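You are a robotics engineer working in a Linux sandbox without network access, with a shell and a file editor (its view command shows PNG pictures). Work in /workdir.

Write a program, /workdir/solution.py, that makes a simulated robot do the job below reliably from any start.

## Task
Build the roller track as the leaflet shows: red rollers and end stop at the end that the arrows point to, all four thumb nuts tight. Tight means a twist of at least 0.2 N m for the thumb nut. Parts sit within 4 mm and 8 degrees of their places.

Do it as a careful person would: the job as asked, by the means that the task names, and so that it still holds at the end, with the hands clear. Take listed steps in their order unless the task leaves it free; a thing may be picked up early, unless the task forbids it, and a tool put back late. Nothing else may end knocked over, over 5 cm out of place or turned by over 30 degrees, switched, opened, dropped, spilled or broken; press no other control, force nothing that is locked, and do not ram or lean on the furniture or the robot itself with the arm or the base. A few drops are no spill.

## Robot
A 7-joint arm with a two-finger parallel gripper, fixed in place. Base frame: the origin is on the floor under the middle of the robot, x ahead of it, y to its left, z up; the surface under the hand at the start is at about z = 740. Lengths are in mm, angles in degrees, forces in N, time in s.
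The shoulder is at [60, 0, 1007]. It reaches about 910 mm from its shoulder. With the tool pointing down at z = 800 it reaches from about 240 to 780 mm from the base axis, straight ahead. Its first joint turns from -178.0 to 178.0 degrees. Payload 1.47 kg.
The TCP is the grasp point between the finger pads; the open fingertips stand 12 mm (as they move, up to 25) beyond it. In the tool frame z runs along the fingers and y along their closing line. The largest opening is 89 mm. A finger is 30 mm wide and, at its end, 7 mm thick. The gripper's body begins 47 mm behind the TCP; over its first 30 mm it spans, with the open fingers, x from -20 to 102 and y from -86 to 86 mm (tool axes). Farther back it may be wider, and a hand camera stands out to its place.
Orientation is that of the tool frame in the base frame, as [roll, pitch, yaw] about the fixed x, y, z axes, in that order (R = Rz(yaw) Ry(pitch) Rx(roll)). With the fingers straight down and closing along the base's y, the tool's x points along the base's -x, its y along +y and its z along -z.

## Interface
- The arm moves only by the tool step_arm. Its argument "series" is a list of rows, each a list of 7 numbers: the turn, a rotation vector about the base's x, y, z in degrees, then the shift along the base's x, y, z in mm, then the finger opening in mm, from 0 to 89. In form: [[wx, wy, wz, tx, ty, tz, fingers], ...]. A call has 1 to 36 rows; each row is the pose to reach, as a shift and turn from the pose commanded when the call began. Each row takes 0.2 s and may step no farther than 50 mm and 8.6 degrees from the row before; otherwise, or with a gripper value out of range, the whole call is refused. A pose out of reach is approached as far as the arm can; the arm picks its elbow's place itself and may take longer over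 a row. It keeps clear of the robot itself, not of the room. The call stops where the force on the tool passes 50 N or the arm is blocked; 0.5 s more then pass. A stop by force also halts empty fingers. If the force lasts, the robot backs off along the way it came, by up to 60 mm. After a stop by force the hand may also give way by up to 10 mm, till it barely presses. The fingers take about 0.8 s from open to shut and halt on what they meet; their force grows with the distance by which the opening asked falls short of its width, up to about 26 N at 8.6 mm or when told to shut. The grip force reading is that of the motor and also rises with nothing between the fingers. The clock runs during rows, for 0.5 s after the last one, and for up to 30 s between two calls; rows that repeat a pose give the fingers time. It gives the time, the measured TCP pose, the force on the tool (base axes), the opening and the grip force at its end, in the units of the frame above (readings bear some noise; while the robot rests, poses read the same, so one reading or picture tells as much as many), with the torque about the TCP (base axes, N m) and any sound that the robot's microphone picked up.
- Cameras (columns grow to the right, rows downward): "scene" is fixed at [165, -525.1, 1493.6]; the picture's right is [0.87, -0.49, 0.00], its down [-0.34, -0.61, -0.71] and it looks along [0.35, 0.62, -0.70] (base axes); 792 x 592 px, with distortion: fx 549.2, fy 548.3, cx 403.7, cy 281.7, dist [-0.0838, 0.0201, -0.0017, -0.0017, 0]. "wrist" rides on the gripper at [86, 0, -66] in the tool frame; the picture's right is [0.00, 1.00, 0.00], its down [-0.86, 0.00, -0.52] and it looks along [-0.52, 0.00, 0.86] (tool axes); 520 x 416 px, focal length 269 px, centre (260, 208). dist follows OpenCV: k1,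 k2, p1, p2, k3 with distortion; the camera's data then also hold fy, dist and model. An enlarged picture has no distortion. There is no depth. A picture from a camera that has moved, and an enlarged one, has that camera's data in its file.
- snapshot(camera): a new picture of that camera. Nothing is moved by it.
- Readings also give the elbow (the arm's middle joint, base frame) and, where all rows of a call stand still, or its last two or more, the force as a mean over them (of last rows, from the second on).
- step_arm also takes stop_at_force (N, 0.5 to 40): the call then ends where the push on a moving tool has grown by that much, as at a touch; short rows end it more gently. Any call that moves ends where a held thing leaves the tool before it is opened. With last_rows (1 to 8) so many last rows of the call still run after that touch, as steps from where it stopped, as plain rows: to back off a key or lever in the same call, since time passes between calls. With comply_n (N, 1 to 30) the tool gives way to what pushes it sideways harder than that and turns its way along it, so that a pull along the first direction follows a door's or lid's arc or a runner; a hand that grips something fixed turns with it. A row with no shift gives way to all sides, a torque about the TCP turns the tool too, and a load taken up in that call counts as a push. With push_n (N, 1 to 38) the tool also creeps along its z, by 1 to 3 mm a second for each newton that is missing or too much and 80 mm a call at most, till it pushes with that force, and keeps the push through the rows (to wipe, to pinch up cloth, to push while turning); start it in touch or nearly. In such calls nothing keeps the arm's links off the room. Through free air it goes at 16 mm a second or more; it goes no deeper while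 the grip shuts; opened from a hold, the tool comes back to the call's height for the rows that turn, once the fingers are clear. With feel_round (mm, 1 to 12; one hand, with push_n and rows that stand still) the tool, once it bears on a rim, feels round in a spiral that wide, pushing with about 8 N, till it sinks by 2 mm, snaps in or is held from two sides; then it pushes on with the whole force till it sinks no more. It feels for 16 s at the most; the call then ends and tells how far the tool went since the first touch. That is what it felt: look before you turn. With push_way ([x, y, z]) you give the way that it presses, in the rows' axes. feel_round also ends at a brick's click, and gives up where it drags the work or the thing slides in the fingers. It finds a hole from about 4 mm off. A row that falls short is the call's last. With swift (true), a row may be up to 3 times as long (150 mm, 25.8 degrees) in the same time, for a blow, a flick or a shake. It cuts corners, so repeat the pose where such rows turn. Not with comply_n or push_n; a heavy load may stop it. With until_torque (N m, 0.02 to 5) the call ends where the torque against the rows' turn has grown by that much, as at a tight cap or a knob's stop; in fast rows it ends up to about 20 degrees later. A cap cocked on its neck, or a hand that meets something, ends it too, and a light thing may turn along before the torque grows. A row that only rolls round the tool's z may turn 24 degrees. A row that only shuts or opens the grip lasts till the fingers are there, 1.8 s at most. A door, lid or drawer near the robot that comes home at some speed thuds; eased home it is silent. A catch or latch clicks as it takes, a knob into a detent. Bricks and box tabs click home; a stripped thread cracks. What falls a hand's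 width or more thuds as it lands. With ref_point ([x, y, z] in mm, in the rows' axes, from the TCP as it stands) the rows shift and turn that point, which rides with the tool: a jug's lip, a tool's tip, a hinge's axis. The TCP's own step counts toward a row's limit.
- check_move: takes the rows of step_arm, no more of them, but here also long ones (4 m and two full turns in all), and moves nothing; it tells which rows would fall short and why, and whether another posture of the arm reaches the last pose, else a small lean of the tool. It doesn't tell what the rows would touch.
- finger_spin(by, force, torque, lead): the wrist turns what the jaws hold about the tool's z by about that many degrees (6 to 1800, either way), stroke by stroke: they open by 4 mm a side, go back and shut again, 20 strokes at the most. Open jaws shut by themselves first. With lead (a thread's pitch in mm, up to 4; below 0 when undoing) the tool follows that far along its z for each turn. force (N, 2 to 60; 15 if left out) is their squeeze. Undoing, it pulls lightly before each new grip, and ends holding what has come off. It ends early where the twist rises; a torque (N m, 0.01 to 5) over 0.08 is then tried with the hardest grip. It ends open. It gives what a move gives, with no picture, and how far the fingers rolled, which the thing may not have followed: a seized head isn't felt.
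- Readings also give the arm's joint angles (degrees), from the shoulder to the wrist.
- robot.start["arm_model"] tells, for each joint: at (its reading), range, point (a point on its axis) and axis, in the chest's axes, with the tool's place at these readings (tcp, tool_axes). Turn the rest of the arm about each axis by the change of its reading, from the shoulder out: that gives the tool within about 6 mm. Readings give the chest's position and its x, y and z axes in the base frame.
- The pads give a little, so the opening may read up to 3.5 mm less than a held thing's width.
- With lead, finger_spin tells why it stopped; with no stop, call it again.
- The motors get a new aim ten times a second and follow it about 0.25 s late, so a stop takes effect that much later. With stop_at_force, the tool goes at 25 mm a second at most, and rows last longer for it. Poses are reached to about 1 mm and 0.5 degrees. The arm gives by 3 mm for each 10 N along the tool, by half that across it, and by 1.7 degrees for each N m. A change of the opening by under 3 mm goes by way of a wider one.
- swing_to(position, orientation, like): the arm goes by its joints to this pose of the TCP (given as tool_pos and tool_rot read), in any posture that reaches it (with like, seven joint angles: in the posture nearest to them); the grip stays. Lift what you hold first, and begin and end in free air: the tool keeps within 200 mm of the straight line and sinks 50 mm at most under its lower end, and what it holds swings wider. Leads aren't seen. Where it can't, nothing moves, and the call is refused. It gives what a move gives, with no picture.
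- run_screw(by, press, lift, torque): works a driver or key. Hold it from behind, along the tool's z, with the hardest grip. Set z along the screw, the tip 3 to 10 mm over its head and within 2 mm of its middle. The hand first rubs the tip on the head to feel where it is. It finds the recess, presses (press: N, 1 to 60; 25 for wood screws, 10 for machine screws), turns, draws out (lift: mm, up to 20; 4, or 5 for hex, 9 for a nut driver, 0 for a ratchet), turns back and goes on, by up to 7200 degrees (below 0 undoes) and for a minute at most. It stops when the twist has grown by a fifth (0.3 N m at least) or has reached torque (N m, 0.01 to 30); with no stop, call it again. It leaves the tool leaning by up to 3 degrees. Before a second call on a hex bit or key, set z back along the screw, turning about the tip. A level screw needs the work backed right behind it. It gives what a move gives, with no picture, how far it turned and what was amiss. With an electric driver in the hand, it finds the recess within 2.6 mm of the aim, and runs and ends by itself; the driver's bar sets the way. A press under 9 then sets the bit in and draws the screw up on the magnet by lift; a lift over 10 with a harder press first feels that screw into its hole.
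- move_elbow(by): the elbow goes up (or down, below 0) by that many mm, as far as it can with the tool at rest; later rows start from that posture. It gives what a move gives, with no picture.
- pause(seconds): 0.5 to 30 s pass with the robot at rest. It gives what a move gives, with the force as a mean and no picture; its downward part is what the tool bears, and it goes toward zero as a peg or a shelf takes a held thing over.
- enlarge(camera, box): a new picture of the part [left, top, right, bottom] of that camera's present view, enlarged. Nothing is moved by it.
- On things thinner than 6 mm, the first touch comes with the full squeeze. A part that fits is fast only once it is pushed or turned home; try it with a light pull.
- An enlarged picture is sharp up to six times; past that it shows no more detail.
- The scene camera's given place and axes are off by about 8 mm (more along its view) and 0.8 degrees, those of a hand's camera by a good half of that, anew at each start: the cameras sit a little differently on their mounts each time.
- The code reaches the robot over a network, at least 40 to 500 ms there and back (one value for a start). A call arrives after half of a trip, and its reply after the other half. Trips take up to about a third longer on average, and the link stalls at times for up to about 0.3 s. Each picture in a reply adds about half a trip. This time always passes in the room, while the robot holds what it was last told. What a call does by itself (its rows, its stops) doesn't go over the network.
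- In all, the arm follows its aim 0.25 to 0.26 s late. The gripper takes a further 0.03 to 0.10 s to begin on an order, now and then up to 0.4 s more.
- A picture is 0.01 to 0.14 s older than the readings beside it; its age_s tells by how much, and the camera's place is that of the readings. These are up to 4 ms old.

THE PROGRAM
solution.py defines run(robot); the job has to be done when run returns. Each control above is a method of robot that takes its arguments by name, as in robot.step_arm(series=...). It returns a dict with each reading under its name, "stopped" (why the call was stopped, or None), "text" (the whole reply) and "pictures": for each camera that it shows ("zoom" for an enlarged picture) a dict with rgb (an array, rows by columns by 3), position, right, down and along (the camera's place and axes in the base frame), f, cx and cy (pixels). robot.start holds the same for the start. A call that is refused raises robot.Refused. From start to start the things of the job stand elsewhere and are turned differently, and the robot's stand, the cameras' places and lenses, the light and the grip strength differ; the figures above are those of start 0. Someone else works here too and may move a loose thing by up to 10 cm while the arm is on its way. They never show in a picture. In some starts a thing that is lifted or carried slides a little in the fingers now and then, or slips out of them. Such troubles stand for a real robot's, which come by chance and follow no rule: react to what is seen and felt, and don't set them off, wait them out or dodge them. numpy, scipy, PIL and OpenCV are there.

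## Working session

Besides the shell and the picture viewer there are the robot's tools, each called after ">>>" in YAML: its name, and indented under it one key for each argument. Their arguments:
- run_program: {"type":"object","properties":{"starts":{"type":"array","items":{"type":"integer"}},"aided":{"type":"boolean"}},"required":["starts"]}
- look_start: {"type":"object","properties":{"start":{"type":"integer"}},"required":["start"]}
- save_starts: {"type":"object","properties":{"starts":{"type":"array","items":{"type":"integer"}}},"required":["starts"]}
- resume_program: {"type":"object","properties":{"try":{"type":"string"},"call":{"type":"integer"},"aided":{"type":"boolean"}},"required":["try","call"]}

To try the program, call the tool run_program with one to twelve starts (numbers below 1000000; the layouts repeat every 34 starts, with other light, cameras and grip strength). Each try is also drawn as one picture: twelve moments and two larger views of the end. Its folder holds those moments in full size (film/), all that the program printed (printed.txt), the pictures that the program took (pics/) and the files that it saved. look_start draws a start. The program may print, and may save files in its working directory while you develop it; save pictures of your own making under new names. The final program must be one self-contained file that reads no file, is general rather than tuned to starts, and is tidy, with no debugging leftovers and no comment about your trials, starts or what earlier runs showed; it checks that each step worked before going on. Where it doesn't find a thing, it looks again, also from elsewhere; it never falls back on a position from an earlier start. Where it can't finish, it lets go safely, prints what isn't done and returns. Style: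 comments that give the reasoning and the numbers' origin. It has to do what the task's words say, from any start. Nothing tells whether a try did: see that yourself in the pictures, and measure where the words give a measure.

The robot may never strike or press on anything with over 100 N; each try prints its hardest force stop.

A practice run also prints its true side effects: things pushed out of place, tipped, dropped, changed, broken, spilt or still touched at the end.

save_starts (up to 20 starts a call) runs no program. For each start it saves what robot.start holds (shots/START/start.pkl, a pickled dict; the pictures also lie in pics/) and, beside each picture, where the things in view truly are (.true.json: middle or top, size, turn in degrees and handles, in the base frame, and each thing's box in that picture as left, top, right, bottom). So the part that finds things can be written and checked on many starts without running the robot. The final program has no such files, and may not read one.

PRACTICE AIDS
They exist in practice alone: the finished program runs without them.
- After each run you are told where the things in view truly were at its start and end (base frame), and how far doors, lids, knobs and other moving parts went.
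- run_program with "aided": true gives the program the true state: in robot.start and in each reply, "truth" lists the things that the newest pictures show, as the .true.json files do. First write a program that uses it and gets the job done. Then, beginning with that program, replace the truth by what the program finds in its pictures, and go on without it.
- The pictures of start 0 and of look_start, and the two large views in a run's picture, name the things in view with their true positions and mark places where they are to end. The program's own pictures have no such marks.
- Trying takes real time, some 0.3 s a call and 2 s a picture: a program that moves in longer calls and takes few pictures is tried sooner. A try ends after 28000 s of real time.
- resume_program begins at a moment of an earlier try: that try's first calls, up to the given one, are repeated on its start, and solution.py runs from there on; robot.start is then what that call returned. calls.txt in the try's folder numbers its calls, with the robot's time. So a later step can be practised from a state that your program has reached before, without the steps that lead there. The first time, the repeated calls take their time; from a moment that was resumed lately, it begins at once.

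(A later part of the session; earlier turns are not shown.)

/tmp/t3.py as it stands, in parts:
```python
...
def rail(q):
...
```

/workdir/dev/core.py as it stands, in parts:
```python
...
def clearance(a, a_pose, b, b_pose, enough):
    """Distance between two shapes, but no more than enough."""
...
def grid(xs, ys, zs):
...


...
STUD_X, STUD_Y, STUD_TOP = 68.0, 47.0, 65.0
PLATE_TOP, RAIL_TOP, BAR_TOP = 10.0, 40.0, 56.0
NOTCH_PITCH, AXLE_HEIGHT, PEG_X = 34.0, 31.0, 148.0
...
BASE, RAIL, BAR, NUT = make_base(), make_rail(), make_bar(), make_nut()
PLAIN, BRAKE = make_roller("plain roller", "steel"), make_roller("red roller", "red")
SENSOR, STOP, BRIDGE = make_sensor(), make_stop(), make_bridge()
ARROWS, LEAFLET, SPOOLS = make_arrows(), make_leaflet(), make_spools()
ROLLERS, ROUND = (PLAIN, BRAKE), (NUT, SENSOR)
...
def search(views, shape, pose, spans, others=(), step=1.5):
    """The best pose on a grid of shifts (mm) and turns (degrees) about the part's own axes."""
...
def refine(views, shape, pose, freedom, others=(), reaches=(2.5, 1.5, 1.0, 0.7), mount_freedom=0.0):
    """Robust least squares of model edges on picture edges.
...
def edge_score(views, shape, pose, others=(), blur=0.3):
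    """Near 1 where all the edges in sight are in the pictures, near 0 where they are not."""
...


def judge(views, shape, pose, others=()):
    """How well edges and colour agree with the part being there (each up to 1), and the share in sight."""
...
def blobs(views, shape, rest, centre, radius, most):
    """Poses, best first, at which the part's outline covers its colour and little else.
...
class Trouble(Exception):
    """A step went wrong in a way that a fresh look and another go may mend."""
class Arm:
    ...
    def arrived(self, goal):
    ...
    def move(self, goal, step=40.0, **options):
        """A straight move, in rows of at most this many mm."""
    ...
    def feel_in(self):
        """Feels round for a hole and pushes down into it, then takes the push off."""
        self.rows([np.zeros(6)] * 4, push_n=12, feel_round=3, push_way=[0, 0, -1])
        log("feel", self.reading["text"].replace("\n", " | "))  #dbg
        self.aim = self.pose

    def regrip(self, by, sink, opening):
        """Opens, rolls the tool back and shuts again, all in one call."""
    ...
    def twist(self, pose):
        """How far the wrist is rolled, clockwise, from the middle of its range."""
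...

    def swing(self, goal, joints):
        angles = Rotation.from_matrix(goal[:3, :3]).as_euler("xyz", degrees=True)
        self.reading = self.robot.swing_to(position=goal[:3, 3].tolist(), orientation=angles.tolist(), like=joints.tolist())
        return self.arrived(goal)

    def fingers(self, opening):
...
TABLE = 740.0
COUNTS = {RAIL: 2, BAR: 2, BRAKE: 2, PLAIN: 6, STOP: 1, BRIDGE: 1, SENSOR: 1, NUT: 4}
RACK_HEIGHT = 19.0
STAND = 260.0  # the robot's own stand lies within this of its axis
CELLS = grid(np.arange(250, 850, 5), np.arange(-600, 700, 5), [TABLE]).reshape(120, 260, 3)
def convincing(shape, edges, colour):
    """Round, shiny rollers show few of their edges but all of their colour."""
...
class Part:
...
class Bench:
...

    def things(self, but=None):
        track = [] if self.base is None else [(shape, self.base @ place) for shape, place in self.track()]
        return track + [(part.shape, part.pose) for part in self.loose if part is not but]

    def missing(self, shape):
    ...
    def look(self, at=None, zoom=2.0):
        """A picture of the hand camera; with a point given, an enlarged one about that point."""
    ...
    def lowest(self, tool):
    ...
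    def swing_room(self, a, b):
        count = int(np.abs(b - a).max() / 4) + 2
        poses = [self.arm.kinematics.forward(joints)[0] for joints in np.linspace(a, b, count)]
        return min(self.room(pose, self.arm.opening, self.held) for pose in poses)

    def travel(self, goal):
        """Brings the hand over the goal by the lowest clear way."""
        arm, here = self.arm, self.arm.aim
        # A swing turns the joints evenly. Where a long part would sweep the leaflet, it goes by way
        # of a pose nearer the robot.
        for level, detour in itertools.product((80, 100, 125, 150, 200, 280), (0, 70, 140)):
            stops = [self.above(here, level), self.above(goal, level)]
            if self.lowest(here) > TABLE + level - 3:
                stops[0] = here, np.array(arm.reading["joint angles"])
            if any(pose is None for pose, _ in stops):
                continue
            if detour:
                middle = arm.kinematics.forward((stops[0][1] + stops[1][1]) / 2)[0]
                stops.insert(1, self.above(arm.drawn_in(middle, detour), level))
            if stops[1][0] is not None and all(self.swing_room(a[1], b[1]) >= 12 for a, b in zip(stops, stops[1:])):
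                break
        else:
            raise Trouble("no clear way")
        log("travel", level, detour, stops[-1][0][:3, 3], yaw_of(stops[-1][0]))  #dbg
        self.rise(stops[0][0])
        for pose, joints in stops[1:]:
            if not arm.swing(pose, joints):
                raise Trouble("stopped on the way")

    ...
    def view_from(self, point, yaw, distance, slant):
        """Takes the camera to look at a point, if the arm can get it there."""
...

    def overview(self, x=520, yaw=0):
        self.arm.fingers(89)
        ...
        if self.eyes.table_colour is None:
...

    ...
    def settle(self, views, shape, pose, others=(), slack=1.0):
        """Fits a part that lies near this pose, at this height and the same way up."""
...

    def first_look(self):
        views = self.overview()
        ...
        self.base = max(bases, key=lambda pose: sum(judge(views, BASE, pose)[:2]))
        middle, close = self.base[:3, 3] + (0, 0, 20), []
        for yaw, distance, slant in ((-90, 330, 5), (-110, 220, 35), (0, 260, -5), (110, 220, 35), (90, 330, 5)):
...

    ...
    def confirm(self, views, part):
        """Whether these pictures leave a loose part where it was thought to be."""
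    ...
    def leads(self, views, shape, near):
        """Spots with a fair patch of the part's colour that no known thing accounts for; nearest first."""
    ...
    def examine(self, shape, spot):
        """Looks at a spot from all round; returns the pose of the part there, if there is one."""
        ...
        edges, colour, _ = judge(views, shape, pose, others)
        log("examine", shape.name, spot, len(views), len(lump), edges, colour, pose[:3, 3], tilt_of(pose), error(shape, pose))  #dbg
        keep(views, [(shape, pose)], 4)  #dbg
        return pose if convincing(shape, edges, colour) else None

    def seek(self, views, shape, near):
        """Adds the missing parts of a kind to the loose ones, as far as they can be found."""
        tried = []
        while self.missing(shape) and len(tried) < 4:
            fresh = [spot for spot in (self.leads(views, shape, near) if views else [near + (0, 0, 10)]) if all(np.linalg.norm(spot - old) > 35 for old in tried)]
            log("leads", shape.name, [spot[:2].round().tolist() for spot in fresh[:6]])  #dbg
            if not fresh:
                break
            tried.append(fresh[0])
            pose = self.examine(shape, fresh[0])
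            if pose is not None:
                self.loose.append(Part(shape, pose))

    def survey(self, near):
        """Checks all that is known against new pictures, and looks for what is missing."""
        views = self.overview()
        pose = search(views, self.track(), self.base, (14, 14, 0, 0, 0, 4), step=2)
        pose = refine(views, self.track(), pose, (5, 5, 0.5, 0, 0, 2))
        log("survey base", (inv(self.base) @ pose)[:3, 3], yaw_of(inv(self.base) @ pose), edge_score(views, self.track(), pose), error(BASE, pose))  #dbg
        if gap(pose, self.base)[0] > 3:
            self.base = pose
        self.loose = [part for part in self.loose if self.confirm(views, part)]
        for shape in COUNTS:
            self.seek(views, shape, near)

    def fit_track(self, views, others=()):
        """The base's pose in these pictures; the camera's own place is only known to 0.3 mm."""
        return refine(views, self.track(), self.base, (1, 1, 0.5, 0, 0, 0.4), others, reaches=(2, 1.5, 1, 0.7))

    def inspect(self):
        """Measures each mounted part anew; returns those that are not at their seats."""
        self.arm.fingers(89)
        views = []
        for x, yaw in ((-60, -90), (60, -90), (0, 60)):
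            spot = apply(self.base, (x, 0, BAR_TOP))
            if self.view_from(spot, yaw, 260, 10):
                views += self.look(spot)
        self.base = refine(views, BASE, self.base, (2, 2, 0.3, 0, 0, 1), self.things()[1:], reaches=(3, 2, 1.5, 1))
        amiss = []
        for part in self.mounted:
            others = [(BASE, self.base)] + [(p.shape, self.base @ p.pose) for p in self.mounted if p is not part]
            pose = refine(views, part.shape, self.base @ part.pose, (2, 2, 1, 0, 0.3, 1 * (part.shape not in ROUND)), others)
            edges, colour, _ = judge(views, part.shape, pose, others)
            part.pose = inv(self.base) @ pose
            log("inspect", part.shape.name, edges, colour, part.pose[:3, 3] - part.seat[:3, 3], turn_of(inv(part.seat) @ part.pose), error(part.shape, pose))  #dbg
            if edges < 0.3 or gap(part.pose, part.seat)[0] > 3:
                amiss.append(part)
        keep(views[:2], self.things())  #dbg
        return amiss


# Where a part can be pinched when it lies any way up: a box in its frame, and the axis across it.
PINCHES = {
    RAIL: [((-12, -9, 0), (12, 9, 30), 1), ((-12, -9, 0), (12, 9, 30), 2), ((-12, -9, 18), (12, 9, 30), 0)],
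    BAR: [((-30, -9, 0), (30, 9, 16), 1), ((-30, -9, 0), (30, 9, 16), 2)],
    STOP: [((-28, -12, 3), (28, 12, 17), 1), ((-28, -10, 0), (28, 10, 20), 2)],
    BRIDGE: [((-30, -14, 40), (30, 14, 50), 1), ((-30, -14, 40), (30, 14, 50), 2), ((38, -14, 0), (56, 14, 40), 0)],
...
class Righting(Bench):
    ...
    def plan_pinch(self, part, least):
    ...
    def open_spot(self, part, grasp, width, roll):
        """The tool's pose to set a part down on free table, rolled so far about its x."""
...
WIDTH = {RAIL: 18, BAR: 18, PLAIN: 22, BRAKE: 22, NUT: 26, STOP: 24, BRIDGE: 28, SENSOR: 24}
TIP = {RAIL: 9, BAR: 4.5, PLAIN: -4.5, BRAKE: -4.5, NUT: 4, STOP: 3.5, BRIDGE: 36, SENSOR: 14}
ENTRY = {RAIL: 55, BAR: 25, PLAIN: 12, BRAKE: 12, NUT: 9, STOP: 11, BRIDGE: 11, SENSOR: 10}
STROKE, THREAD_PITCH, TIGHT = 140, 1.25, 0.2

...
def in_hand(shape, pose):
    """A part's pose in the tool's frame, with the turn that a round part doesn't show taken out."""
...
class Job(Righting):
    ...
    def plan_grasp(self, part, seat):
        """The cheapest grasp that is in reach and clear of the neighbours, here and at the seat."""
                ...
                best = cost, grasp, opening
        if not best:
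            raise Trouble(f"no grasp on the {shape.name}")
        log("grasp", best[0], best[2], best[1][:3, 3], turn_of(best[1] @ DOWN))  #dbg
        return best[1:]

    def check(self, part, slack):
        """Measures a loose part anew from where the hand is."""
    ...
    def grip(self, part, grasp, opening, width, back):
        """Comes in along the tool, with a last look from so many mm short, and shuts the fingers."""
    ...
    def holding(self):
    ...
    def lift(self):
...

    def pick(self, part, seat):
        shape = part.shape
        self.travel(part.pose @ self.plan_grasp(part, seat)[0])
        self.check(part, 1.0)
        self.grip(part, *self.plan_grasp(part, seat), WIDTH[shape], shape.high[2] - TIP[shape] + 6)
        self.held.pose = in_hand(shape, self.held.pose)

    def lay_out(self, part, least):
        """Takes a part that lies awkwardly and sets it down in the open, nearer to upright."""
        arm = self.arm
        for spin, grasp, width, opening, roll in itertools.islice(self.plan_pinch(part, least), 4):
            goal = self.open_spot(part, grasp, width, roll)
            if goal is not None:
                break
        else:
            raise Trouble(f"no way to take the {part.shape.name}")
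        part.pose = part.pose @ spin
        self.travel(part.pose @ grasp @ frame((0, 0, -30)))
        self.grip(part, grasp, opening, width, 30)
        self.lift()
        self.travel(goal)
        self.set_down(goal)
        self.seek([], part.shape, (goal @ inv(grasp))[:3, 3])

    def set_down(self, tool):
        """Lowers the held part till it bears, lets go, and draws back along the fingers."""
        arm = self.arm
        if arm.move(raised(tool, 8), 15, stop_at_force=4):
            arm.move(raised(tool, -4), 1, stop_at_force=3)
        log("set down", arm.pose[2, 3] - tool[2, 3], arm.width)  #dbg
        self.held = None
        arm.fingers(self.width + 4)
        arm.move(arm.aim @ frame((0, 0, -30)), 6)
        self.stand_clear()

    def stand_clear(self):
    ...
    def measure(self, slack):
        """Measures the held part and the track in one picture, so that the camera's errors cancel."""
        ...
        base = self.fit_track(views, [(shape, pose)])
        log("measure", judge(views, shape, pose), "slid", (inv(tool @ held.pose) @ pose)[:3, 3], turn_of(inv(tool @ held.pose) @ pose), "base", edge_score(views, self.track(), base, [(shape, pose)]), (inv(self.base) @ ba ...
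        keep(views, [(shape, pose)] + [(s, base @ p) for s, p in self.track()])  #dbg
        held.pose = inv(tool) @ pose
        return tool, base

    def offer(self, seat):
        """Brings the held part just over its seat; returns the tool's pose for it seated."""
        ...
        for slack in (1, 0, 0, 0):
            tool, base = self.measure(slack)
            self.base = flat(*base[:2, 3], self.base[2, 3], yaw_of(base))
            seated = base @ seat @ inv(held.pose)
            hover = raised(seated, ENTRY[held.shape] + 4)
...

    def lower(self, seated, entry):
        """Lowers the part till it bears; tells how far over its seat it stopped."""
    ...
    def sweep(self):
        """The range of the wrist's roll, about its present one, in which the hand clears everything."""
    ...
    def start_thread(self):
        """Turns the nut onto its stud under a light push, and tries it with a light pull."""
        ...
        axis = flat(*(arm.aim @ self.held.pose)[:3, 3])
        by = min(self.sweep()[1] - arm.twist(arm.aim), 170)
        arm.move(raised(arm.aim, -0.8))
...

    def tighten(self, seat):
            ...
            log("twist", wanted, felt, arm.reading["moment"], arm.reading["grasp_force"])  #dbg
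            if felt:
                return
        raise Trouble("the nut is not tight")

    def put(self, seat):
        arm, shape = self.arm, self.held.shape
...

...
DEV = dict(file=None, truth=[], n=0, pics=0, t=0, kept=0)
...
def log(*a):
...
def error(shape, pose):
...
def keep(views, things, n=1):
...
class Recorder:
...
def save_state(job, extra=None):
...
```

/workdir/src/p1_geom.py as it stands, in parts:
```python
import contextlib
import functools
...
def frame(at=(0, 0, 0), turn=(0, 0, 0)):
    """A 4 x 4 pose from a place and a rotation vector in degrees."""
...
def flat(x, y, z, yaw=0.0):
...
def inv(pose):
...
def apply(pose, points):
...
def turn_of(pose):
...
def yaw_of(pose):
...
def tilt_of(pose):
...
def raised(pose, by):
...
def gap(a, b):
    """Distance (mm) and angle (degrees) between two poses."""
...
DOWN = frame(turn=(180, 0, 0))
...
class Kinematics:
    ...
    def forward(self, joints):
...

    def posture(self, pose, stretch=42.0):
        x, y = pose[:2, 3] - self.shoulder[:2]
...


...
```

```bash
cd /workdir && python3 - <<'E'
def sub(f, a, b, n=1):
    s=open(f).read(); assert a in s, (f,a); open(f,'w').write(s.replace(a,b,n))
f='src/p4_arm.py'
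sub(f,'''    def swing(self, goal, joints):
        angles = Rotation.from_matrix(goal[:3, :3]).as_euler("xyz", degrees=True)
        self.reading = self.robot.swing_to(position=goal[:3, 3].tolist(), orientation=angles.tolist(), like=joints.tolist())
        return self.arrived(goal)
''','''    def swing(self, start, joints, goal):
        """Goes from one posture to another with the joints turning evenly."""
        angles = Rotation.from_matrix(goal[:3, :3]).as_euler("xyz", degrees=True)
        try:
            self.reading = self.robot.swing_to(position=goal[:3, 3].tolist(), orientation=angles.tolist(), like=joints.tolist())
        except self.robot.Refused:
            # The robot plans no swing to some leaning poses; the same way can be gone in straight bits.
            return all(self.move(pose) for pose in self.kinematics.way(start, joints, 15)[1:-1] + [goal])
        return self.arrived(goal)
''')
sub(f,'''        log("feel", self.reading["text"].replace("\\n", " | "))  #dbg
        self.aim = self.pose
''','')
sub(f,'''"""Feels round for a hole and pushes down into it, then takes the push off."""''','''"""Feels round for a hole and pushes down into it."""''')
sub('src/p1_geom.py','''    def posture(self''','''    def way(self, a, b, step):
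        """Tool poses from one posture to another, the joints turning by at most so many degrees."""
        return [self.forward(joints)[0] for joints in np.linspace(a, b, int(np.abs(b - a).max() / step) + 2)]

    def posture(self''')
f='src/p5_bench.py'
sub(f,'''        count = int(np.abs(b - a).max() / 4) + 2
        poses = [self.arm.kinematics.forward(joints)[0] for joints in np.linspace(a, b, count)]
        return min(self.room(pose, self.arm.opening, self.held) for pose in poses)''','''        return min(self.room(pose, self.arm.opening, self.held) for pose in self.arm.kinematics.way(a, b, 4))''')
sub(f,'''        for pose, joints in stops[1:]:
            if not arm.swing(pose, joints):''','''        for (_, start), (pose, joints) in zip(stops, stops[1:]):
            if not arm.swing(start, joints, pose):''')
sub(f,'def overview(self, x=520, yaw=0):','def overview(self, x, yaw):')
sub(f,'''STAND = 260.0''','''VANTAGES = ((520, 0), (640, 0), (480, 70))  # x and yaw of a row of pictures from above
STAND = 260.0''')
s=open(f).read()
a=s.index('    def first_look('); b=s.index('        middle, close = ')
s=s[:a]+'''    def find_track(self, views):
        """Finds the base in pictures from above; what is known already stands unless they tell otherwise."""
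        known = [] if self.base is None else [self.base]
        fits = []
        for pose in known + blobs(views, BASE, flat(0, 0, TABLE), (560, 0), 500, 3):
            if known and gap(pose, self.base)[1] > 90:
                pose = pose @ flat(0, 0, 0, 180)
            pose = search(views, self.track(), pose, (15, 13, 0, 0, 0, 3), step=2)
            pose = refine(views, self.track(), pose, (5, 5, 0.5, 0, 0, 2.5))
            if np.linalg.norm(pose[:2, 3]) > STAND and judge(views, BASE, pose, self.placed(pose)[1:])[1] > 0.6:
                fits.append((edge_score(views, self.track(), pose), pose))
        log("track", [(round(score, 2), pose[:2, 3].round().tolist()) for score, pose in fits])  #dbg
        if fits:
            pose = max(fits, key=lambda fit: fit[0])[1]
            if not known or gap(pose, self.base)[0] > 3 or gap(pose, self.base)[1] > 1:
                self.base = pose
        return bool(fits)

    def first_look(self):
        """Finds the leaflet and the base, sets the camera right by the base, and finds the parts."""
        views = []
        for vantage in VANTAGES:
            views += self.overview(*vantage)
            for pose in blobs(views, LEAFLET, flat(0, 0, TABLE), (700, 0), 420, 1):
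                pose = self.settle(views, LEAFLET, pose)
                self.fixtures = [(LEAFLET, pose), (SPOOLS, pose)]
            if self.find_track(views) and self.fixtures:
                break
        if self.base is None:
            raise Trouble("the base is not to be seen")
'''+s[b:]
s=s.replace('''    def things(self, but=None):
        track = [] if self.base is None else [(shape, self.base @ place) for shape, place in self.track()]
''','''    def placed(self, base):
        return [(shape, base @ place) for shape, place in self.track()]

    def things(self, but=None):
        track = [] if self.base is None else self.placed(self.base)
''')
a=s.index('        log("examine", shape.name, spot, len(views)'); b=s.index('    def fit_track(')
s=s[:a]+'''        log("examine", shape.name, spot, len(views), len(lump), edges, colour, pose[:3, 3], tilt_of(pose), error(shape, pose))  #dbg
        keep(views, [(shape, pose)], 4)  #dbg
        if not convincing(shape, edges, colour):
            return None
        # So small a part shows its tilt only to a few degrees; one that is nearly upright is upright.
        return flat(*pose[:3, 3]) if shape in ROUND and tilt_of(pose) < 5 else pose

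    def seek(self, views, shape, near, tried):
        """Adds the missing parts of a kind to the loose ones; spots already tried are passed over."""
        for _ in range(self.missing(shape) + 3):
            fresh = [spot for spot in self.leads(views, shape, near) if all(np.linalg.norm(spot - old) > 30 for old in tried)]
            log("leads", shape.name, [spot[:2].round().tolist() for spot in fresh[:6]])  #dbg
            if not fresh:
                return
            tried.append(fresh[0])
            pose = self.examine(shape, fresh[0])
            if pose is not None:
                self.loose.append(Part(shape, pose))
            if not self.missing(shape):
                return

    def survey(self, near, wanted):
        """Checks all that is known against new pictures and seeks what is missing, the wanted kinds hardest."""
        tried = {shape: [] for shape in COUNTS}
        for turn, vantage in enumerate(VANTAGES):
            views = self.overview(*vantage)
            if not turn:
                self.find_track(views)
                self.loose = [part for part in self.loose if self.confirm(views, part)]
            for shape in filter(self.missing, wanted if turn else COUNTS):
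                self.seek(views, shape, near, tried[shape])
            if not any(map(self.missing, wanted)):
                return

'''+s[b:]
a=s.index('    def inspect(')
s=s[:a]+'''    def inspect(self):
        """Looks the track over from near by; parts that have left their seats count as missing."""
        views = []
        for x, yaw in ((-70, -90), (70, -90), (0, 60)):
            spot = apply(self.base, (x, 0, BAR_TOP))
            if self.view_from(spot, yaw, 270, 10):
                views += self.look(spot, 1.5)[1:]
        if len(views) < 2:
            raise Trouble("the track can't be looked at")
        loose = [(part.shape, part.pose) for part in self.loose]
        self.base = refine(views, self.track(), self.base, (2, 2, 0.3, 0, 0, 1), loose, reaches=(3, 2, 1.5, 1))
        kinds = {part.shape for part in self.mounted}
        for part in [part for part in self.mounted if not kinds & HELD_BY.get(part.shape, set())]:
            self.mounted.remove(part)
            if self.sits(views, part.shape, part.seat):
                self.mounted.append(part)
        keep(views, self.things(), 4)  #dbg

    def sits(self, views, shape, seat):
        """The part's pose in the base's frame if these pictures show it at its seat, else None."""
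        freedom = (2, 2, 1, 0, 0.5, 1 * (shape not in ROUND))
        pose = refine(views, shape, self.base @ seat, freedom, self.things())
        edges, colour, _ = judge(views, shape, pose, self.things())
        log("seated", shape.name, edges, colour, (inv(self.base @ seat) @ pose)[:3, 3], turn_of(inv(self.base @ seat) @ pose), "err", error(shape, pose))  #dbg
        # The task allows 4 mm; a picture is good to about 1.
        return Part(shape, inv(self.base) @ pose, seat) if edges > 0.4 and gap(self.base @ seat, pose)[0] < 3 else None
'''
s=s.replace('''"""The part's pose in the base's frame if these pictures show it at its seat, else None."""''','''"""The part as mounted if these pictures show it at its seat, else None."""''')
s=s.replace('''RACK_HEIGHT = 19.0''','''# A part can't leave its seat once one of these is mounted.
HELD_BY = {RAIL: {PLAIN, BRAKE}, PLAIN: {BAR}, BRAKE: {BAR}, BAR: {NUT}, NUT: {NUT}}
RACK_HEIGHT = 19.0''')
open(f,'w').write(s)

f='src/p7_job.py'
s=open(f).read()
s=s.replace('''        if not best:
            raise Trouble(f"no grasp on the {shape.name}")
        log("grasp", best[0], best[2], best[1][:3, 3], turn_of(best[1] @ DOWN))  #dbg
        return best[1:]''','''        log("grasp", *((best[0], best[2], best[1][:3, 3], turn_of(best[1] @ DOWN)) if best else ("none",)))  #dbg
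        return best and best[1:]''')
a=s.index('    def pick('); b=s.index('    def set_down(')
s=s[:a]+'''    def pick(self, part, seat):
        """Takes hold of an upright part so that it can be seated; tells whether there is such a grasp."""
        shape, plan = part.shape, self.plan_grasp(part, seat)
        if plan:
            self.travel(part.pose @ plan[0])
            self.check(part, 1.0)
            plan = self.plan_grasp(part, seat)
        if plan:
            self.grip(part, *plan, WIDTH[shape], shape.high[2] - TIP[shape] + 6)
            self.held.pose = in_hand(shape, self.held.pose)
        return bool(plan)

    def lay_out(self, part, least):
        """Sets an awkward part down in the open, nearer to upright; tells whether there is a way to."""
        for spin, grasp, width, opening, roll in itertools.islice(self.plan_pinch(part, least), 4):
            goal = self.open_spot(part, grasp, width, roll)
            if goal is not None:
                break
        else:
            return False
        part.pose = part.pose @ spin
        self.travel(part.pose @ grasp @ frame((0, 0, -30)))
        self.grip(part, grasp, opening, width, 30)
        self.lift()
        self.travel(goal)
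        self.set_down(goal)
        pose = self.examine(part.shape, (goal @ inv(grasp))[:3, 3])
        if pose is None:
            raise Trouble(f"the {part.shape.name} is not where it was set down")
        self.loose.append(Part(part.shape, pose))
        return True

'''+s[b:]
s=s.replace('''        log("measure", judge(''','''        track = edge_score(views, self.track(), base, [(shape, pose)])
        log("measure", judge(''').replace('''"base", edge_score(views, self.track(), base, [(shape, pose)]), ''','''"base", track, ''')
s=s.replace('''        held.pose = inv(tool) @ pose
        return tool, base''','''        if track < 0.4:
            raise Trouble("the track is not where it was")
        held.pose = inv(tool) @ pose
        return base''')
s=s.replace('tool, base = self.measure(slack)','base = self.measure(slack)')
s=s.replace('''    def offer(self, seat):''','''    def offer(self, seat, aside):''').replace('seated = base @ seat @ inv(held.pose)','seated = base @ seat @ frame((aside, 0, 0)) @ inv(held.pose)')
s=s.replace('by = min(self.sweep()[1] - arm.twist(arm.aim), 170)','by = np.clip(self.sweep()[1] - arm.twist(arm.aim), 0, 170)')
s=s.replace('''            if felt:
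                return
''','''            if felt:
                return
''')
a=s.index('    def put(self')
s=s[:a]+'''    def insert(self, seat):
        """Seats the held part, or starts it on its thread; returns the seat as the part is turned in it."""
        arm, shape = self.arm, self.held.shape
        # Two pegs leave a window of about 1 mm along the part, so later goes aim a little to each side.
        for aside in (0, 0, 0.8, -0.8, 0, 0):
            turned, seated = self.offer(seat, aside)
            short = self.lower(seated, ENTRY[shape])
            if shape is SENSOR and short > 2.5 and self.holding():
                arm.feel_in()
                short = arm.pose[2, 3] - seated[2, 3]
                log("felt", short, (inv(seated) @ arm.pose)[:3, 3])  #dbg
            home = self.holding() and (self.start_thread() if shape is NUT else short < 2.5)
            if not self.holding():
                raise Trouble(f"the {shape.name} has slipped out")
            if home:
                return turned
            if shape is not NUT:
                arm.move(raised(arm.aim, ENTRY[shape] + 5 - short), 8)
        raise Trouble(f"the {shape.name} does not go in")

    def haul(self):
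        """The least shift of the base that brings each stud under the upright hand, clear of the loose parts."""
        studs = apply(self.base, grid((-STUD_X, STUD_X), (-STUD_Y, STUD_Y), [BAR_TOP + 45]))
        way = self.arm.kinematics.shoulder[:2] - studs[:, :2].mean(0)
        bearing = np.degrees(np.arctan2(way[1], way[0]))
        shifts = []
        # Nothing may end more than 50 mm from its place, and squaring the bars takes a few more.
        for by, off in itertools.product(range(0, 41, 4), (0, -20, 20, -40, 40)):
            shift = apply(flat(0, 0, 0, bearing + off), (by, 0, 0))
            if all(self.arm.kinematics.posture(frame(stud + shift) @ DOWN, 36) is not None for stud in studs):
                if not by:
                    break
                room = min(clearance(BASE, frame(shift) @ self.base, part.shape, part.pose, 8) for part in self.loose)
                shifts.append((by - 3 * room, shift))
        return min(shifts, key=lambda entry: entry[0])[1] if shifts else np.zeros(3)

    def shove(self, shift):
        """Pushes the held part sideways against its studs, which takes the base along."""
        before = self.arm.pose
        self.arm.move(frame(shift) @ self.arm.aim, 3, stop_at_force=20)
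        log("shove", shift, self.arm.pose[:3, 3] - before[:3, 3], self.arm.reading["force"])  #dbg
        # The play in the holes takes up the first millimetre.
        self.base = frame((self.arm.pose - before)[:3, 3] * (1, 1, 0) * (1 - 1 / np.linalg.norm(shift))) @ self.base

    def put(self, seat, threaded):
        """Mounts the held part, lets go, and sees that it sits."""
        arm, shape = self.arm, self.held.shape
        if not threaded:
            self.lift()
            seat = self.insert(seat)
        # The bars' play on the studs would spread their pegs by up to 2.5 mm, more than the bridge and
        # the stop take. Pressed against the studs the same way, the two bars lie parallel.
        side = -np.sign(self.base[:2, 1] @ self.base[:2, 3])
        shift = self.haul() if shape is RAIL else 3.5 * side * self.base[:3, 1] * (shape is BAR)
        if shift.any():
            self.shove(shift)
        self.held = None
        if shape is NUT and not DEV.get("quick"):  #dbg
            self.tighten(seat)  #dbg
        elif shape is NUT:  #dbg
            seat = raised(seat, 6)  #dbg
        #fin if shape is NUT:
        #fin     self.tighten(seat)
        arm.fingers(WIDTH[shape] + (8 if shape in ROUND else 5))
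        arm.move(raised(arm.aim, 45), 15)
        views, mine = self.look(), [(shape, self.base @ seat)]
        base = search(views, self.track(), self.base, (4, 4, 0, 0, 0, 1.5), mine) if shift.any() else self.base
        base = refine(views, self.track(), base, (2, 2, 0.5, 0, 0, 0.8), mine, reaches=(3, 2, 1.5, 1, 0.7))
        log("base crept", (inv(self.base) @ base)[:3, 3], yaw_of(inv(self.base) @ base), edge_score(views, self.track(), base, mine), error(BASE, base))  #dbg
        self.base = flat(*base[:2, 3], self.base[2, 3], yaw_of(base))
        part = self.sits(views, shape, seat)
        keep(views, [(shape, base @ seat)] + self.placed(base))  #dbg
        if not part:
            raise Trouble(f"the {shape.name} does not sit right")
        if shape is BAR:
            log("bar", part.pose[:3, 3], yaw_of(part.pose), side)  #dbg
            part.pose = frame((0, side * PLAY, 0)) @ seat
        self.mounted.append(part)

    def seats(self, shape):
        """The free seats for a kind of part, in the base's frame, in the order to fill them."""
        # The far side goes first, while nothing hides it; but the base is hauled by the near rail.
        sides = sorted((-STUD_Y, STUD_Y), key=lambda y: np.linalg.norm(apply(self.base, (0, y, 0))[:2]),
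                       reverse=shape is not RAIL or not self.haul().any())
        if shape in (RAIL, BAR):
            seats = [flat(0, y, PLATE_TOP if shape is RAIL else RAIL_TOP) for y in sides]
        elif shape in ROLLERS:
            seats = [flat((i - 3.5) * NOTCH_PITCH, 0, AXLE_HEIGHT, 90) for i in (range(6) if shape is PLAIN else (7, 6))]
        elif shape is NUT:
            seats = [flat(x, y, BAR_TOP) for y in sides for x in (-STUD_X, STUD_X)]
        elif shape is SENSOR:
            seats = [flat(*apply(part.pose, (0, 0, 40))) for part in self.mounted if part.shape is BRIDGE]
        else:
            way = 1 if shape is STOP else -1
            a, b = (apply(bar.pose, (way * np.sign(bar.pose[0, 0]) * PEG_X, 0, 0))[:2] for bar in self.mounted if bar.shape is BAR)
            seats = [flat(*(a + b) / 2, BAR_TOP, np.degrees(np.arctan2(*(a - b)[::-1])))]
        return [seat for seat in seats if all(gap(seat, part.seat)[0] > 8 for part in self.mounted)]

    def due(self):
        """The kinds of part that the leaflet's first unfinished step still needs."""
        for step in STEPS:
            shapes = [shape for shape in step if sum(part.shape is shape for part in self.mounted) < COUNTS[shape]]
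            if shapes:
                return shapes
        return []

    def mount(self, shapes):
        """Mounts one part of these kinds, or brings one nearer to it."""
        def awkward(part):
            return tilt_of(part.pose) > 3 or np.abs(apply(inv(self.base), part.pose[:3, 3])[:2] / BASE.high[:2]).max() < 1.1

        # What has fallen may lie in the way of the rest, so it goes first; then the nearest.
        parts = sorted((part for part in self.loose if part.shape in shapes),
                       key=lambda part: (not awkward(part), np.linalg.norm(part.pose[:2, 3])))
        if not parts:
            raise Trouble(f"no {shapes[0].name} is to be found")
        for part in parts:
            shape, place = part.shape, inv(self.base) @ part.pose
            log("=====", len(self.mounted), part.shape.name, DEV["n"], "tilt", tilt_of(part.pose), place[:3, 3]); save_state(self)  #dbg
            seats = self.seats(shape)
            under = [seat for seat in seats if np.linalg.norm((place - seat)[:2, 3]) < 3 and tilt_of(place) < 5]
            if under and shape not in (NUT, BAR) and abs(place[2, 3] - under[0][2, 3]) < 2 and (
                    shape is SENSOR or abs(place[:3, 0] @ under[0][:3, 0]) > 0.998):
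                # It has fallen into its seat.
                self.loose.remove(part)
                self.mounted.append(Part(shape, place, under[0]))
                return
            if tilt_of(part.pose) < (3 if shape in ROUND else 25) and self.pick(part, (under + seats)[0]):
                return self.put((under + seats)[0], shape is NUT and bool(under) and self.start_thread())
            if awkward(part) and self.lay_out(part, 1.5):
                return
        # As a last resort the fingers may brush a neighbour; they stop at a few newtons.
        if not any(self.lay_out(part, least) for least in (1.5, -1.5) for part in parts):
            raise Trouble(f"the {shapes[0].name} can't be taken as it lies")

    def let_go(self):
        """Puts a held part back where it came from, or failing that straight down, and stands clear."""
        arm = self.arm
        if self.held and self.holding():
            goal = raised(arm.aim, TABLE - self.lowest(arm.aim))
            with contextlib.suppress(Trouble):
                self.travel(self.origin)
                goal = self.origin
            self.set_down(goal)
        else:
            self.held = None
            arm.fingers(int(min(89, arm.width + 8)))
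            self.stand_clear()

    def recover(self):
        near = self.origin[:3, 3] if self.held and self.holding() else self.arm.pose[:3, 3]
        self.let_go()
        self.survey(near, self.due())
        self.inspect()

    def build(self):
        """Works through the leaflet; after any trouble it looks at everything anew."""
        goes, troubled = collections.Counter(), False
        while True:
            goes[len(self.mounted)] += 1
            try:
                if troubled:
                    self.recover()
                troubled = False
                if self.due():
                    self.mount(self.due())
                if not self.due():
                    self.inspect()
                    if not self.due():
                        return
            except (Trouble, self.robot.Refused) as trouble:
                log("TROUBLE", trouble, DEV["n"]); save_state(self)  #dbg
                goes[len(self.mounted)] += 1
                troubled, reason = True, str(trouble)
            if goes[len(self.mounted)] > 12:
                raise Trouble(reason if troubled else "a part does not come upright")


def run(robot):
    job = Job(robot)
    try:
        job.first_look()
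        job.build()
        print("The roller track is built.")
    except (Trouble, robot.Refused) as trouble:
        with contextlib.suppress(Trouble, robot.Refused):
            job.let_go()
        left = {shape.name: count - sum(part.shape is shape for part in job.mounted) for shape, count in COUNTS.items()}
        print(f"Not finished: {trouble}. Not mounted:", ", ".join(f"{count} {name}" for name, count in left.items() if count))
'''
s=s.replace('STROKE, THREAD_PITCH, TIGHT = 140, 1.25, 0.2','''STROKE, THREAD_PITCH = 140, 1.25
PLAY = 0.6  # of a stud in its hole, to each side
STEPS = ((RAIL,), ROLLERS, (BAR,), (NUT,), (BRIDGE,), (SENSOR,), (STOP,))''')
open(f,'w').write(s)
sub('src/p1_geom.py','import contextlib','import collections\nimport contextlib')
E
cat > dev/build.py <<'E'
import glob,sys,re
src='\n\n'.join(open(f).read().rstrip()+'\n' for f in sorted(glob.glob('/workdir/src/p*.py')))
open('/workdir/dev/core.py','w').write(src+'\n\n'+open('/workdir/dev/hooks.py').read())
final=''.join(l.replace('#fin ','') for l in src.splitlines(True) if not l.rstrip().endswith('#dbg'))
compile(final,'final','exec'); assert not re.search(r'\b(DEV|log\((?![a-z(])|keep\(|save_state)',final.replace('np.log(','')), 'debug left'
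open('/workdir/dev/final.py','w').write(final)
E
cat > dev/sol_main.py <<'E'
import sys
sys.path.insert(0, '/workdir/dev')
import core, traceback
core.DEV['quick'] = True
def run(robot):
    try:
        core.run(core.Recorder(robot))
    except Exception as e:
        core.log(traceback.format_exc()); print('crashed', traceback.format_exc()[-600:])
E
python3 dev/build.py; cp dev/sol_main.py solution.py; wc -l dev/final.py
```

```text
1735 dev/final.py
```

>>> run_program:
  starts: [12,38]
  aided: true

```text
start 12: the program ran to its end; ended at 951 s after 578 calls; force stops 0; side effects: none; picture: runs/020_start12/film.png
truly, at the start (base frame, mm): track base middle [731.0, 16.0, 772.0], turned -99.0 degrees; notched rail middle [649.0, 226.0, 755.0], turned 0.0 degrees; guide bar middle [638.0, 367.0, 753.0], turned 4.0 degrees; notched rail middle [642.0, 312.0, 755.0], turned 178.0 degrees; guide bar middle [659.0, 417.0, 753.0], turned 1.0 degrees; plain roller middle [500.0, -235.0, 759.0], turned 0.0 degrees; plain roller middle [542.0, -235.0, 759.0], turned 0.0 degrees; plain roller middle [626.0, -235.0, 759.0], turned 0.0 degrees; plain roller middle [668.0, -235.0, 759.0], turned 0.0 degrees; plain roller middle [752.0, -235.0, 759.0], turned 0.0 degrees; plain roller middle [794.0, -235.0, 759.0], turned 0.0 degrees; brake roller middle [584.0, -235.0, 759.0], turned 0.0 degrees; brake roller middle [710.0, -235.0, 759.0], turned 0.0 degrees; end stop middle [532.0, -59.0, 750.0], turned 54.0 degrees; sensor bridge middle [701.0, -337.0, 765.0], turned -113.0 degrees; tray sensor middle [580.0, 36.0, 755.0], turned -40.0 degrees
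truly, at the end (base frame, mm): track base middle [729.0, 16.0, 772.0], turned -99.0 degrees; notched rail middle [682.0, 24.0, 765.0], turned -99.0 degrees; guide bar middle [774.0, 8.0, 794.0], turned -99.0 degrees; notched rail middle [775.0, 9.0, 765.0], turned 81.0 degrees; guide bar middle [681.0, 23.0, 794.0], turned -99.0 degrees; plain roller middle [748.0, 134.0, 771.0], turned 81.0 degrees; plain roller middle [743.0, 100.0, 771.0], turned 81.0 degrees; plain roller middle [736.0, 67.0, 771.0], turned 81.0 degrees; plain roller middle [731.0, 34.0, 771.0], turned 81.0 degrees; plain roller middle [726.0, -1.0, 771.0], turned 81.0 degrees; plain roller middle [721.0, -35.0, 771.0], turned 81.0 degrees; brake roller middle [710.0, -102.0, 771.0], turned -99.0 degrees; brake roller middle [716.0, -68.0, 771.0], turned 81.0 degrees; end stop middle [532.0, -59.0, 750.0], turned 54.0 degrees; sensor bridge middle [701.0, -337.0, 765.0], turned -113.0 degrees; tray sensor middle [580.0, 36.0, 755.0], turned -40.0 degrees
Not finished: a part does not come upright. Not mounted: 1 end stop, 1 sensor bridge, 1 tray sensor, 4 thumb nut

start 38: the program ran to its end; ended at 567 s after 379 calls; force stops 0; side effects: none; picture: runs/020_start38/film.png
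truly, at the start (base frame, mm): track base middle [674.0, -41.0, 772.0], turned -87.0 degrees; notched rail middle [591.0, 177.0, 755.0], turned 0.0 degrees; guide bar middle [603.0, 260.0, 753.0], turned -3.0 degrees; notched rail middle [681.0, 214.0, 755.0], turned 0.0 degrees; guide bar middle [606.0, 332.0, 753.0], turned -2.0 degrees; plain roller middle [448.0, -396.0, 759.0], turned 15.0 degrees; plain roller middle [488.0, -385.0, 759.0], turned 15.0 degrees; plain roller middle [569.0, -363.0, 759.0], turned 15.0 degrees; plain roller middle [610.0, -352.0, 759.0], turned 15.0 degrees; plain roller middle [691.0, -330.0, 759.0], turned 15.0 degrees; plain roller middle [732.0, -319.0, 759.0], turned 15.0 degrees; brake roller middle [529.0, -374.0, 759.0], turned 15.0 degrees; brake roller middle [650.0, -341.0, 759.0], turned 15.0 degrees; end stop middle [427.0, -94.0, 750.0], turned -8.0 degrees; sensor bridge middle [515.0, -186.0, 765.0], turned 22.0 degrees; tray sensor middle [533.0, 135.0, 755.0], turned 23.0 degrees
truly, at the end (base frame, mm): track base middle [673.0, -40.0, 772.0], turned -87.0 degrees; notched rail middle [720.0, -37.0, 765.0], turned -87.0 degrees; guide bar middle [719.0, -37.0, 793.0], turned -87.0 degrees; notched rail middle [626.0, -42.0, 765.0], turned -87.0 degrees; guide bar middle [625.0, -42.0, 793.0], turned -87.0 degrees; plain roller middle [666.0, 80.0, 771.0], turned -87.0 degrees; plain roller middle [667.0, 45.0, 771.0], turned 93.0 degrees; plain roller middle [670.0, 12.0, 771.0], turned 93.0 degrees; plain roller middle [671.0, -23.0, 771.0], turned 93.0 degrees; plain roller middle [673.0, -56.0, 771.0], turned 93.0 degrees; plain roller middle [675.0, -91.0, 771.0], turned 93.0 degrees; brake roller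 middle [679.0, -158.0, 771.0], turned 93.0 degrees; brake roller middle [678.0, -125.0, 771.0], turned 93.0 degrees; end stop middle [680.0, -188.0, 806.0], turned -87.0 degrees; sensor bridge middle [664.0, 109.0, 821.0], turned 93.0 degrees; tray sensor middle [665.0, 110.0, 850.0], turned 11.0 degrees
The roller track is built.
```

```bash
cd /workdir; ls; wc -l src/*.py; cat dev/build.py; cat dev/sol_main.py; cat dev/hooks.py
```

```text
dev
pics
runs
shots
solution.py
src
src_v3
start0
  114 src/p1_geom.py
  281 src/p2_shapes.py
  391 src/p3_vision.py
   89 src/p4_arm.py
  314 src/p5_bench.py
  117 src/p6_right.py
  454 src/p7_job.py
 1760 total
import glob,sys,re
src='\n\n'.join(open(f).read().rstrip()+'\n' for f in sorted(glob.glob('/workdir/src/p*.py')))
open('/workdir/dev/core.py','w').write(src+'\n\n'+open('/workdir/dev/hooks.py').read())
final=''.join(l.replace('#fin ','') for l in src.splitlines(True) if not l.rstrip().endswith('#dbg'))
compile(final,'final','exec'); assert not re.search(r'\b(DEV|log\((?![a-z(])|keep\(|save_state)',final.replace('np.log(','')), 'debug left'
open('/workdir/dev/final.py','w').write(final)
import sys
sys.path.insert(0, '/workdir/dev')
import core, traceback
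core.DEV['quick'] = True
def run(robot):
    try:
        core.run(core.Recorder(robot))
    except Exception as e:
        core.log(traceback.format_exc()); print('crashed', traceback.format_exc()[-600:])
# ---- development hooks
import pickle, time, os
np.set_printoptions(precision=2, suppress=True, linewidth=250)
DEV = dict(file=None, truth=[], n=0, pics=0, t=0, kept=0)
def _fmt(a):
    if isinstance(a, (float, np.floating)): return '%.2f' % a
    if isinstance(a, tuple): return '(' + ' '.join(map(_fmt, a)) + ')'
    return str(a)
def log(*a):
    s = ' '.join(map(_fmt, a))
    if DEV['file'] is None: print(s)
    else: DEV['file'].write(s + '\n'); DEV['file'].flush()
def error(shape, pose):
    name = {'red roller': 'brake roller'}.get(shape.name, shape.name)
    c = apply(pose, (shape.low + shape.high) / 2)
    ts = [t for t in DEV['truth'] if t['name'] == name]
    if not ts: return np.full(4, np.nan)
    t = min(ts, key=lambda t: np.linalg.norm(c - t['centre']))
    return np.r_[c - t['centre'], (yaw_of(pose) - t['yaw'] + 45) % 90 - 45, t['tilt']].round(1)
def draw(v, things, zoom=1.5):
    im = cv2.resize(v.rgb.clip(0, 255).astype('u1'), None, fx=zoom, fy=zoom, interpolation=cv2.INTER_CUBIC)
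    for i, (sh, pose) in enumerate(things):
        t = Trace(v, sh, pose, things[:i] + things[i + 1:])
        if len(t.points):
            for q in v.project(apply(pose, t.points)): cv2.circle(im, tuple(np.int32(((q + .5) * zoom - .5) * 8)), 5, (255, 0, 255) if i == 0 else (0, 255, 0), -1, cv2.LINE_AA, 3)
    return im
def keep(views, things, n=1):
    if DEV['file'] is None: return
    if n == 1: im = draw(views[-1], things)
    else:
        ims = [cv2.resize(draw(v, things), (390, 312), interpolation=cv2.INTER_AREA) for v in views[:4]]
        ims += [ims[0] * 0] * (4 - len(ims)); im = np.vstack([np.hstack(ims[:2]), np.hstack(ims[2:])])
    cv2.putText(im, str(DEV['n']), (5, 20), 0, .6, (255, 0, 0), 2)
    cv2.imwrite('fit/%04d.jpg' % DEV['n'], im[..., ::-1])
PLAINKEYS = ('t','tool_pos','tool_rot','force','mean force','moment','grip_width','grasp_force','joint angles','elbow','chest position','chest axes',"joints allow a turn about the tool's z of")
class Recorder:
    def __init__(s, robot):
        s.r = robot; s.start = robot.start; s.Refused = robot.Refused
        DEV['file'] = open('dev.log', 'w'); DEV['truth'] = robot.start.get('truth', []); os.makedirs('fit', exist_ok=True)
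        s.f = open('calls.pkl', 'wb'); pickle.dump(('start', {}, robot.start), s.f)
    def __getattr__(s, name):
        def call(**k):
            r = getattr(s.r, name)(**k); DEV['n'] += 1
            pickle.dump((name, k, r), s.f); s.f.flush()
            if r.get('truth'): DEV['truth'] = r['truth']
            if 'tool_pos' in r:
                extra = [l[:28] if l.startswith('stopped in row') and 'as much as was asked' in l else l for l in r['text'].split('\n') if l.split(':')[0] not in PLAINKEYS and not l.startswith('truth')]
                last = np.round(k['series'][-1], 1).tolist() if 'series' in k else ''
                log('   #%d' % DEV['n'], name[:5], last, 't', r['t'], r['tool_pos'], r['tool_rot'], 'F', r['force'], 'g', r['grip_width'], r['grasp_force'], *extra)
            return r
        return call
SHAPES = [BASE, RAIL, BAR, NUT, PLAIN, BRAKE, SENSOR, STOP, BRIDGE, LEAFLET, SPOOLS, ARROWS]
class _P(pickle.Pickler):
    def persistent_id(s, o):
        if isinstance(o, Shape): return o.name
        if isinstance(o, Recorder): return 'robot'
def save_state(job, extra=None):
    with open('state_%04d.pkl' % DEV['n'], 'wb') as f: _P(f).dump((job.__dict__, extra))
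def load_state(path, robot):
    class U(pickle.Unpickler):
        def persistent_load(s, pid): return robot if pid == 'robot' else [x for x in SHAPES if x.name == pid][0]
    d, extra = U(open(path, 'rb')).load(); job = Job.__new__(Job); job.__dict__.update(d)
    DEV['n'] = int(path[-8:-4])
    return job, extra
def calls(folder):
    out = []
    with open(folder + '/calls.pkl', 'rb') as f:
        while True:
            try: out.append(pickle.load(f))
            except Exception: return out
```

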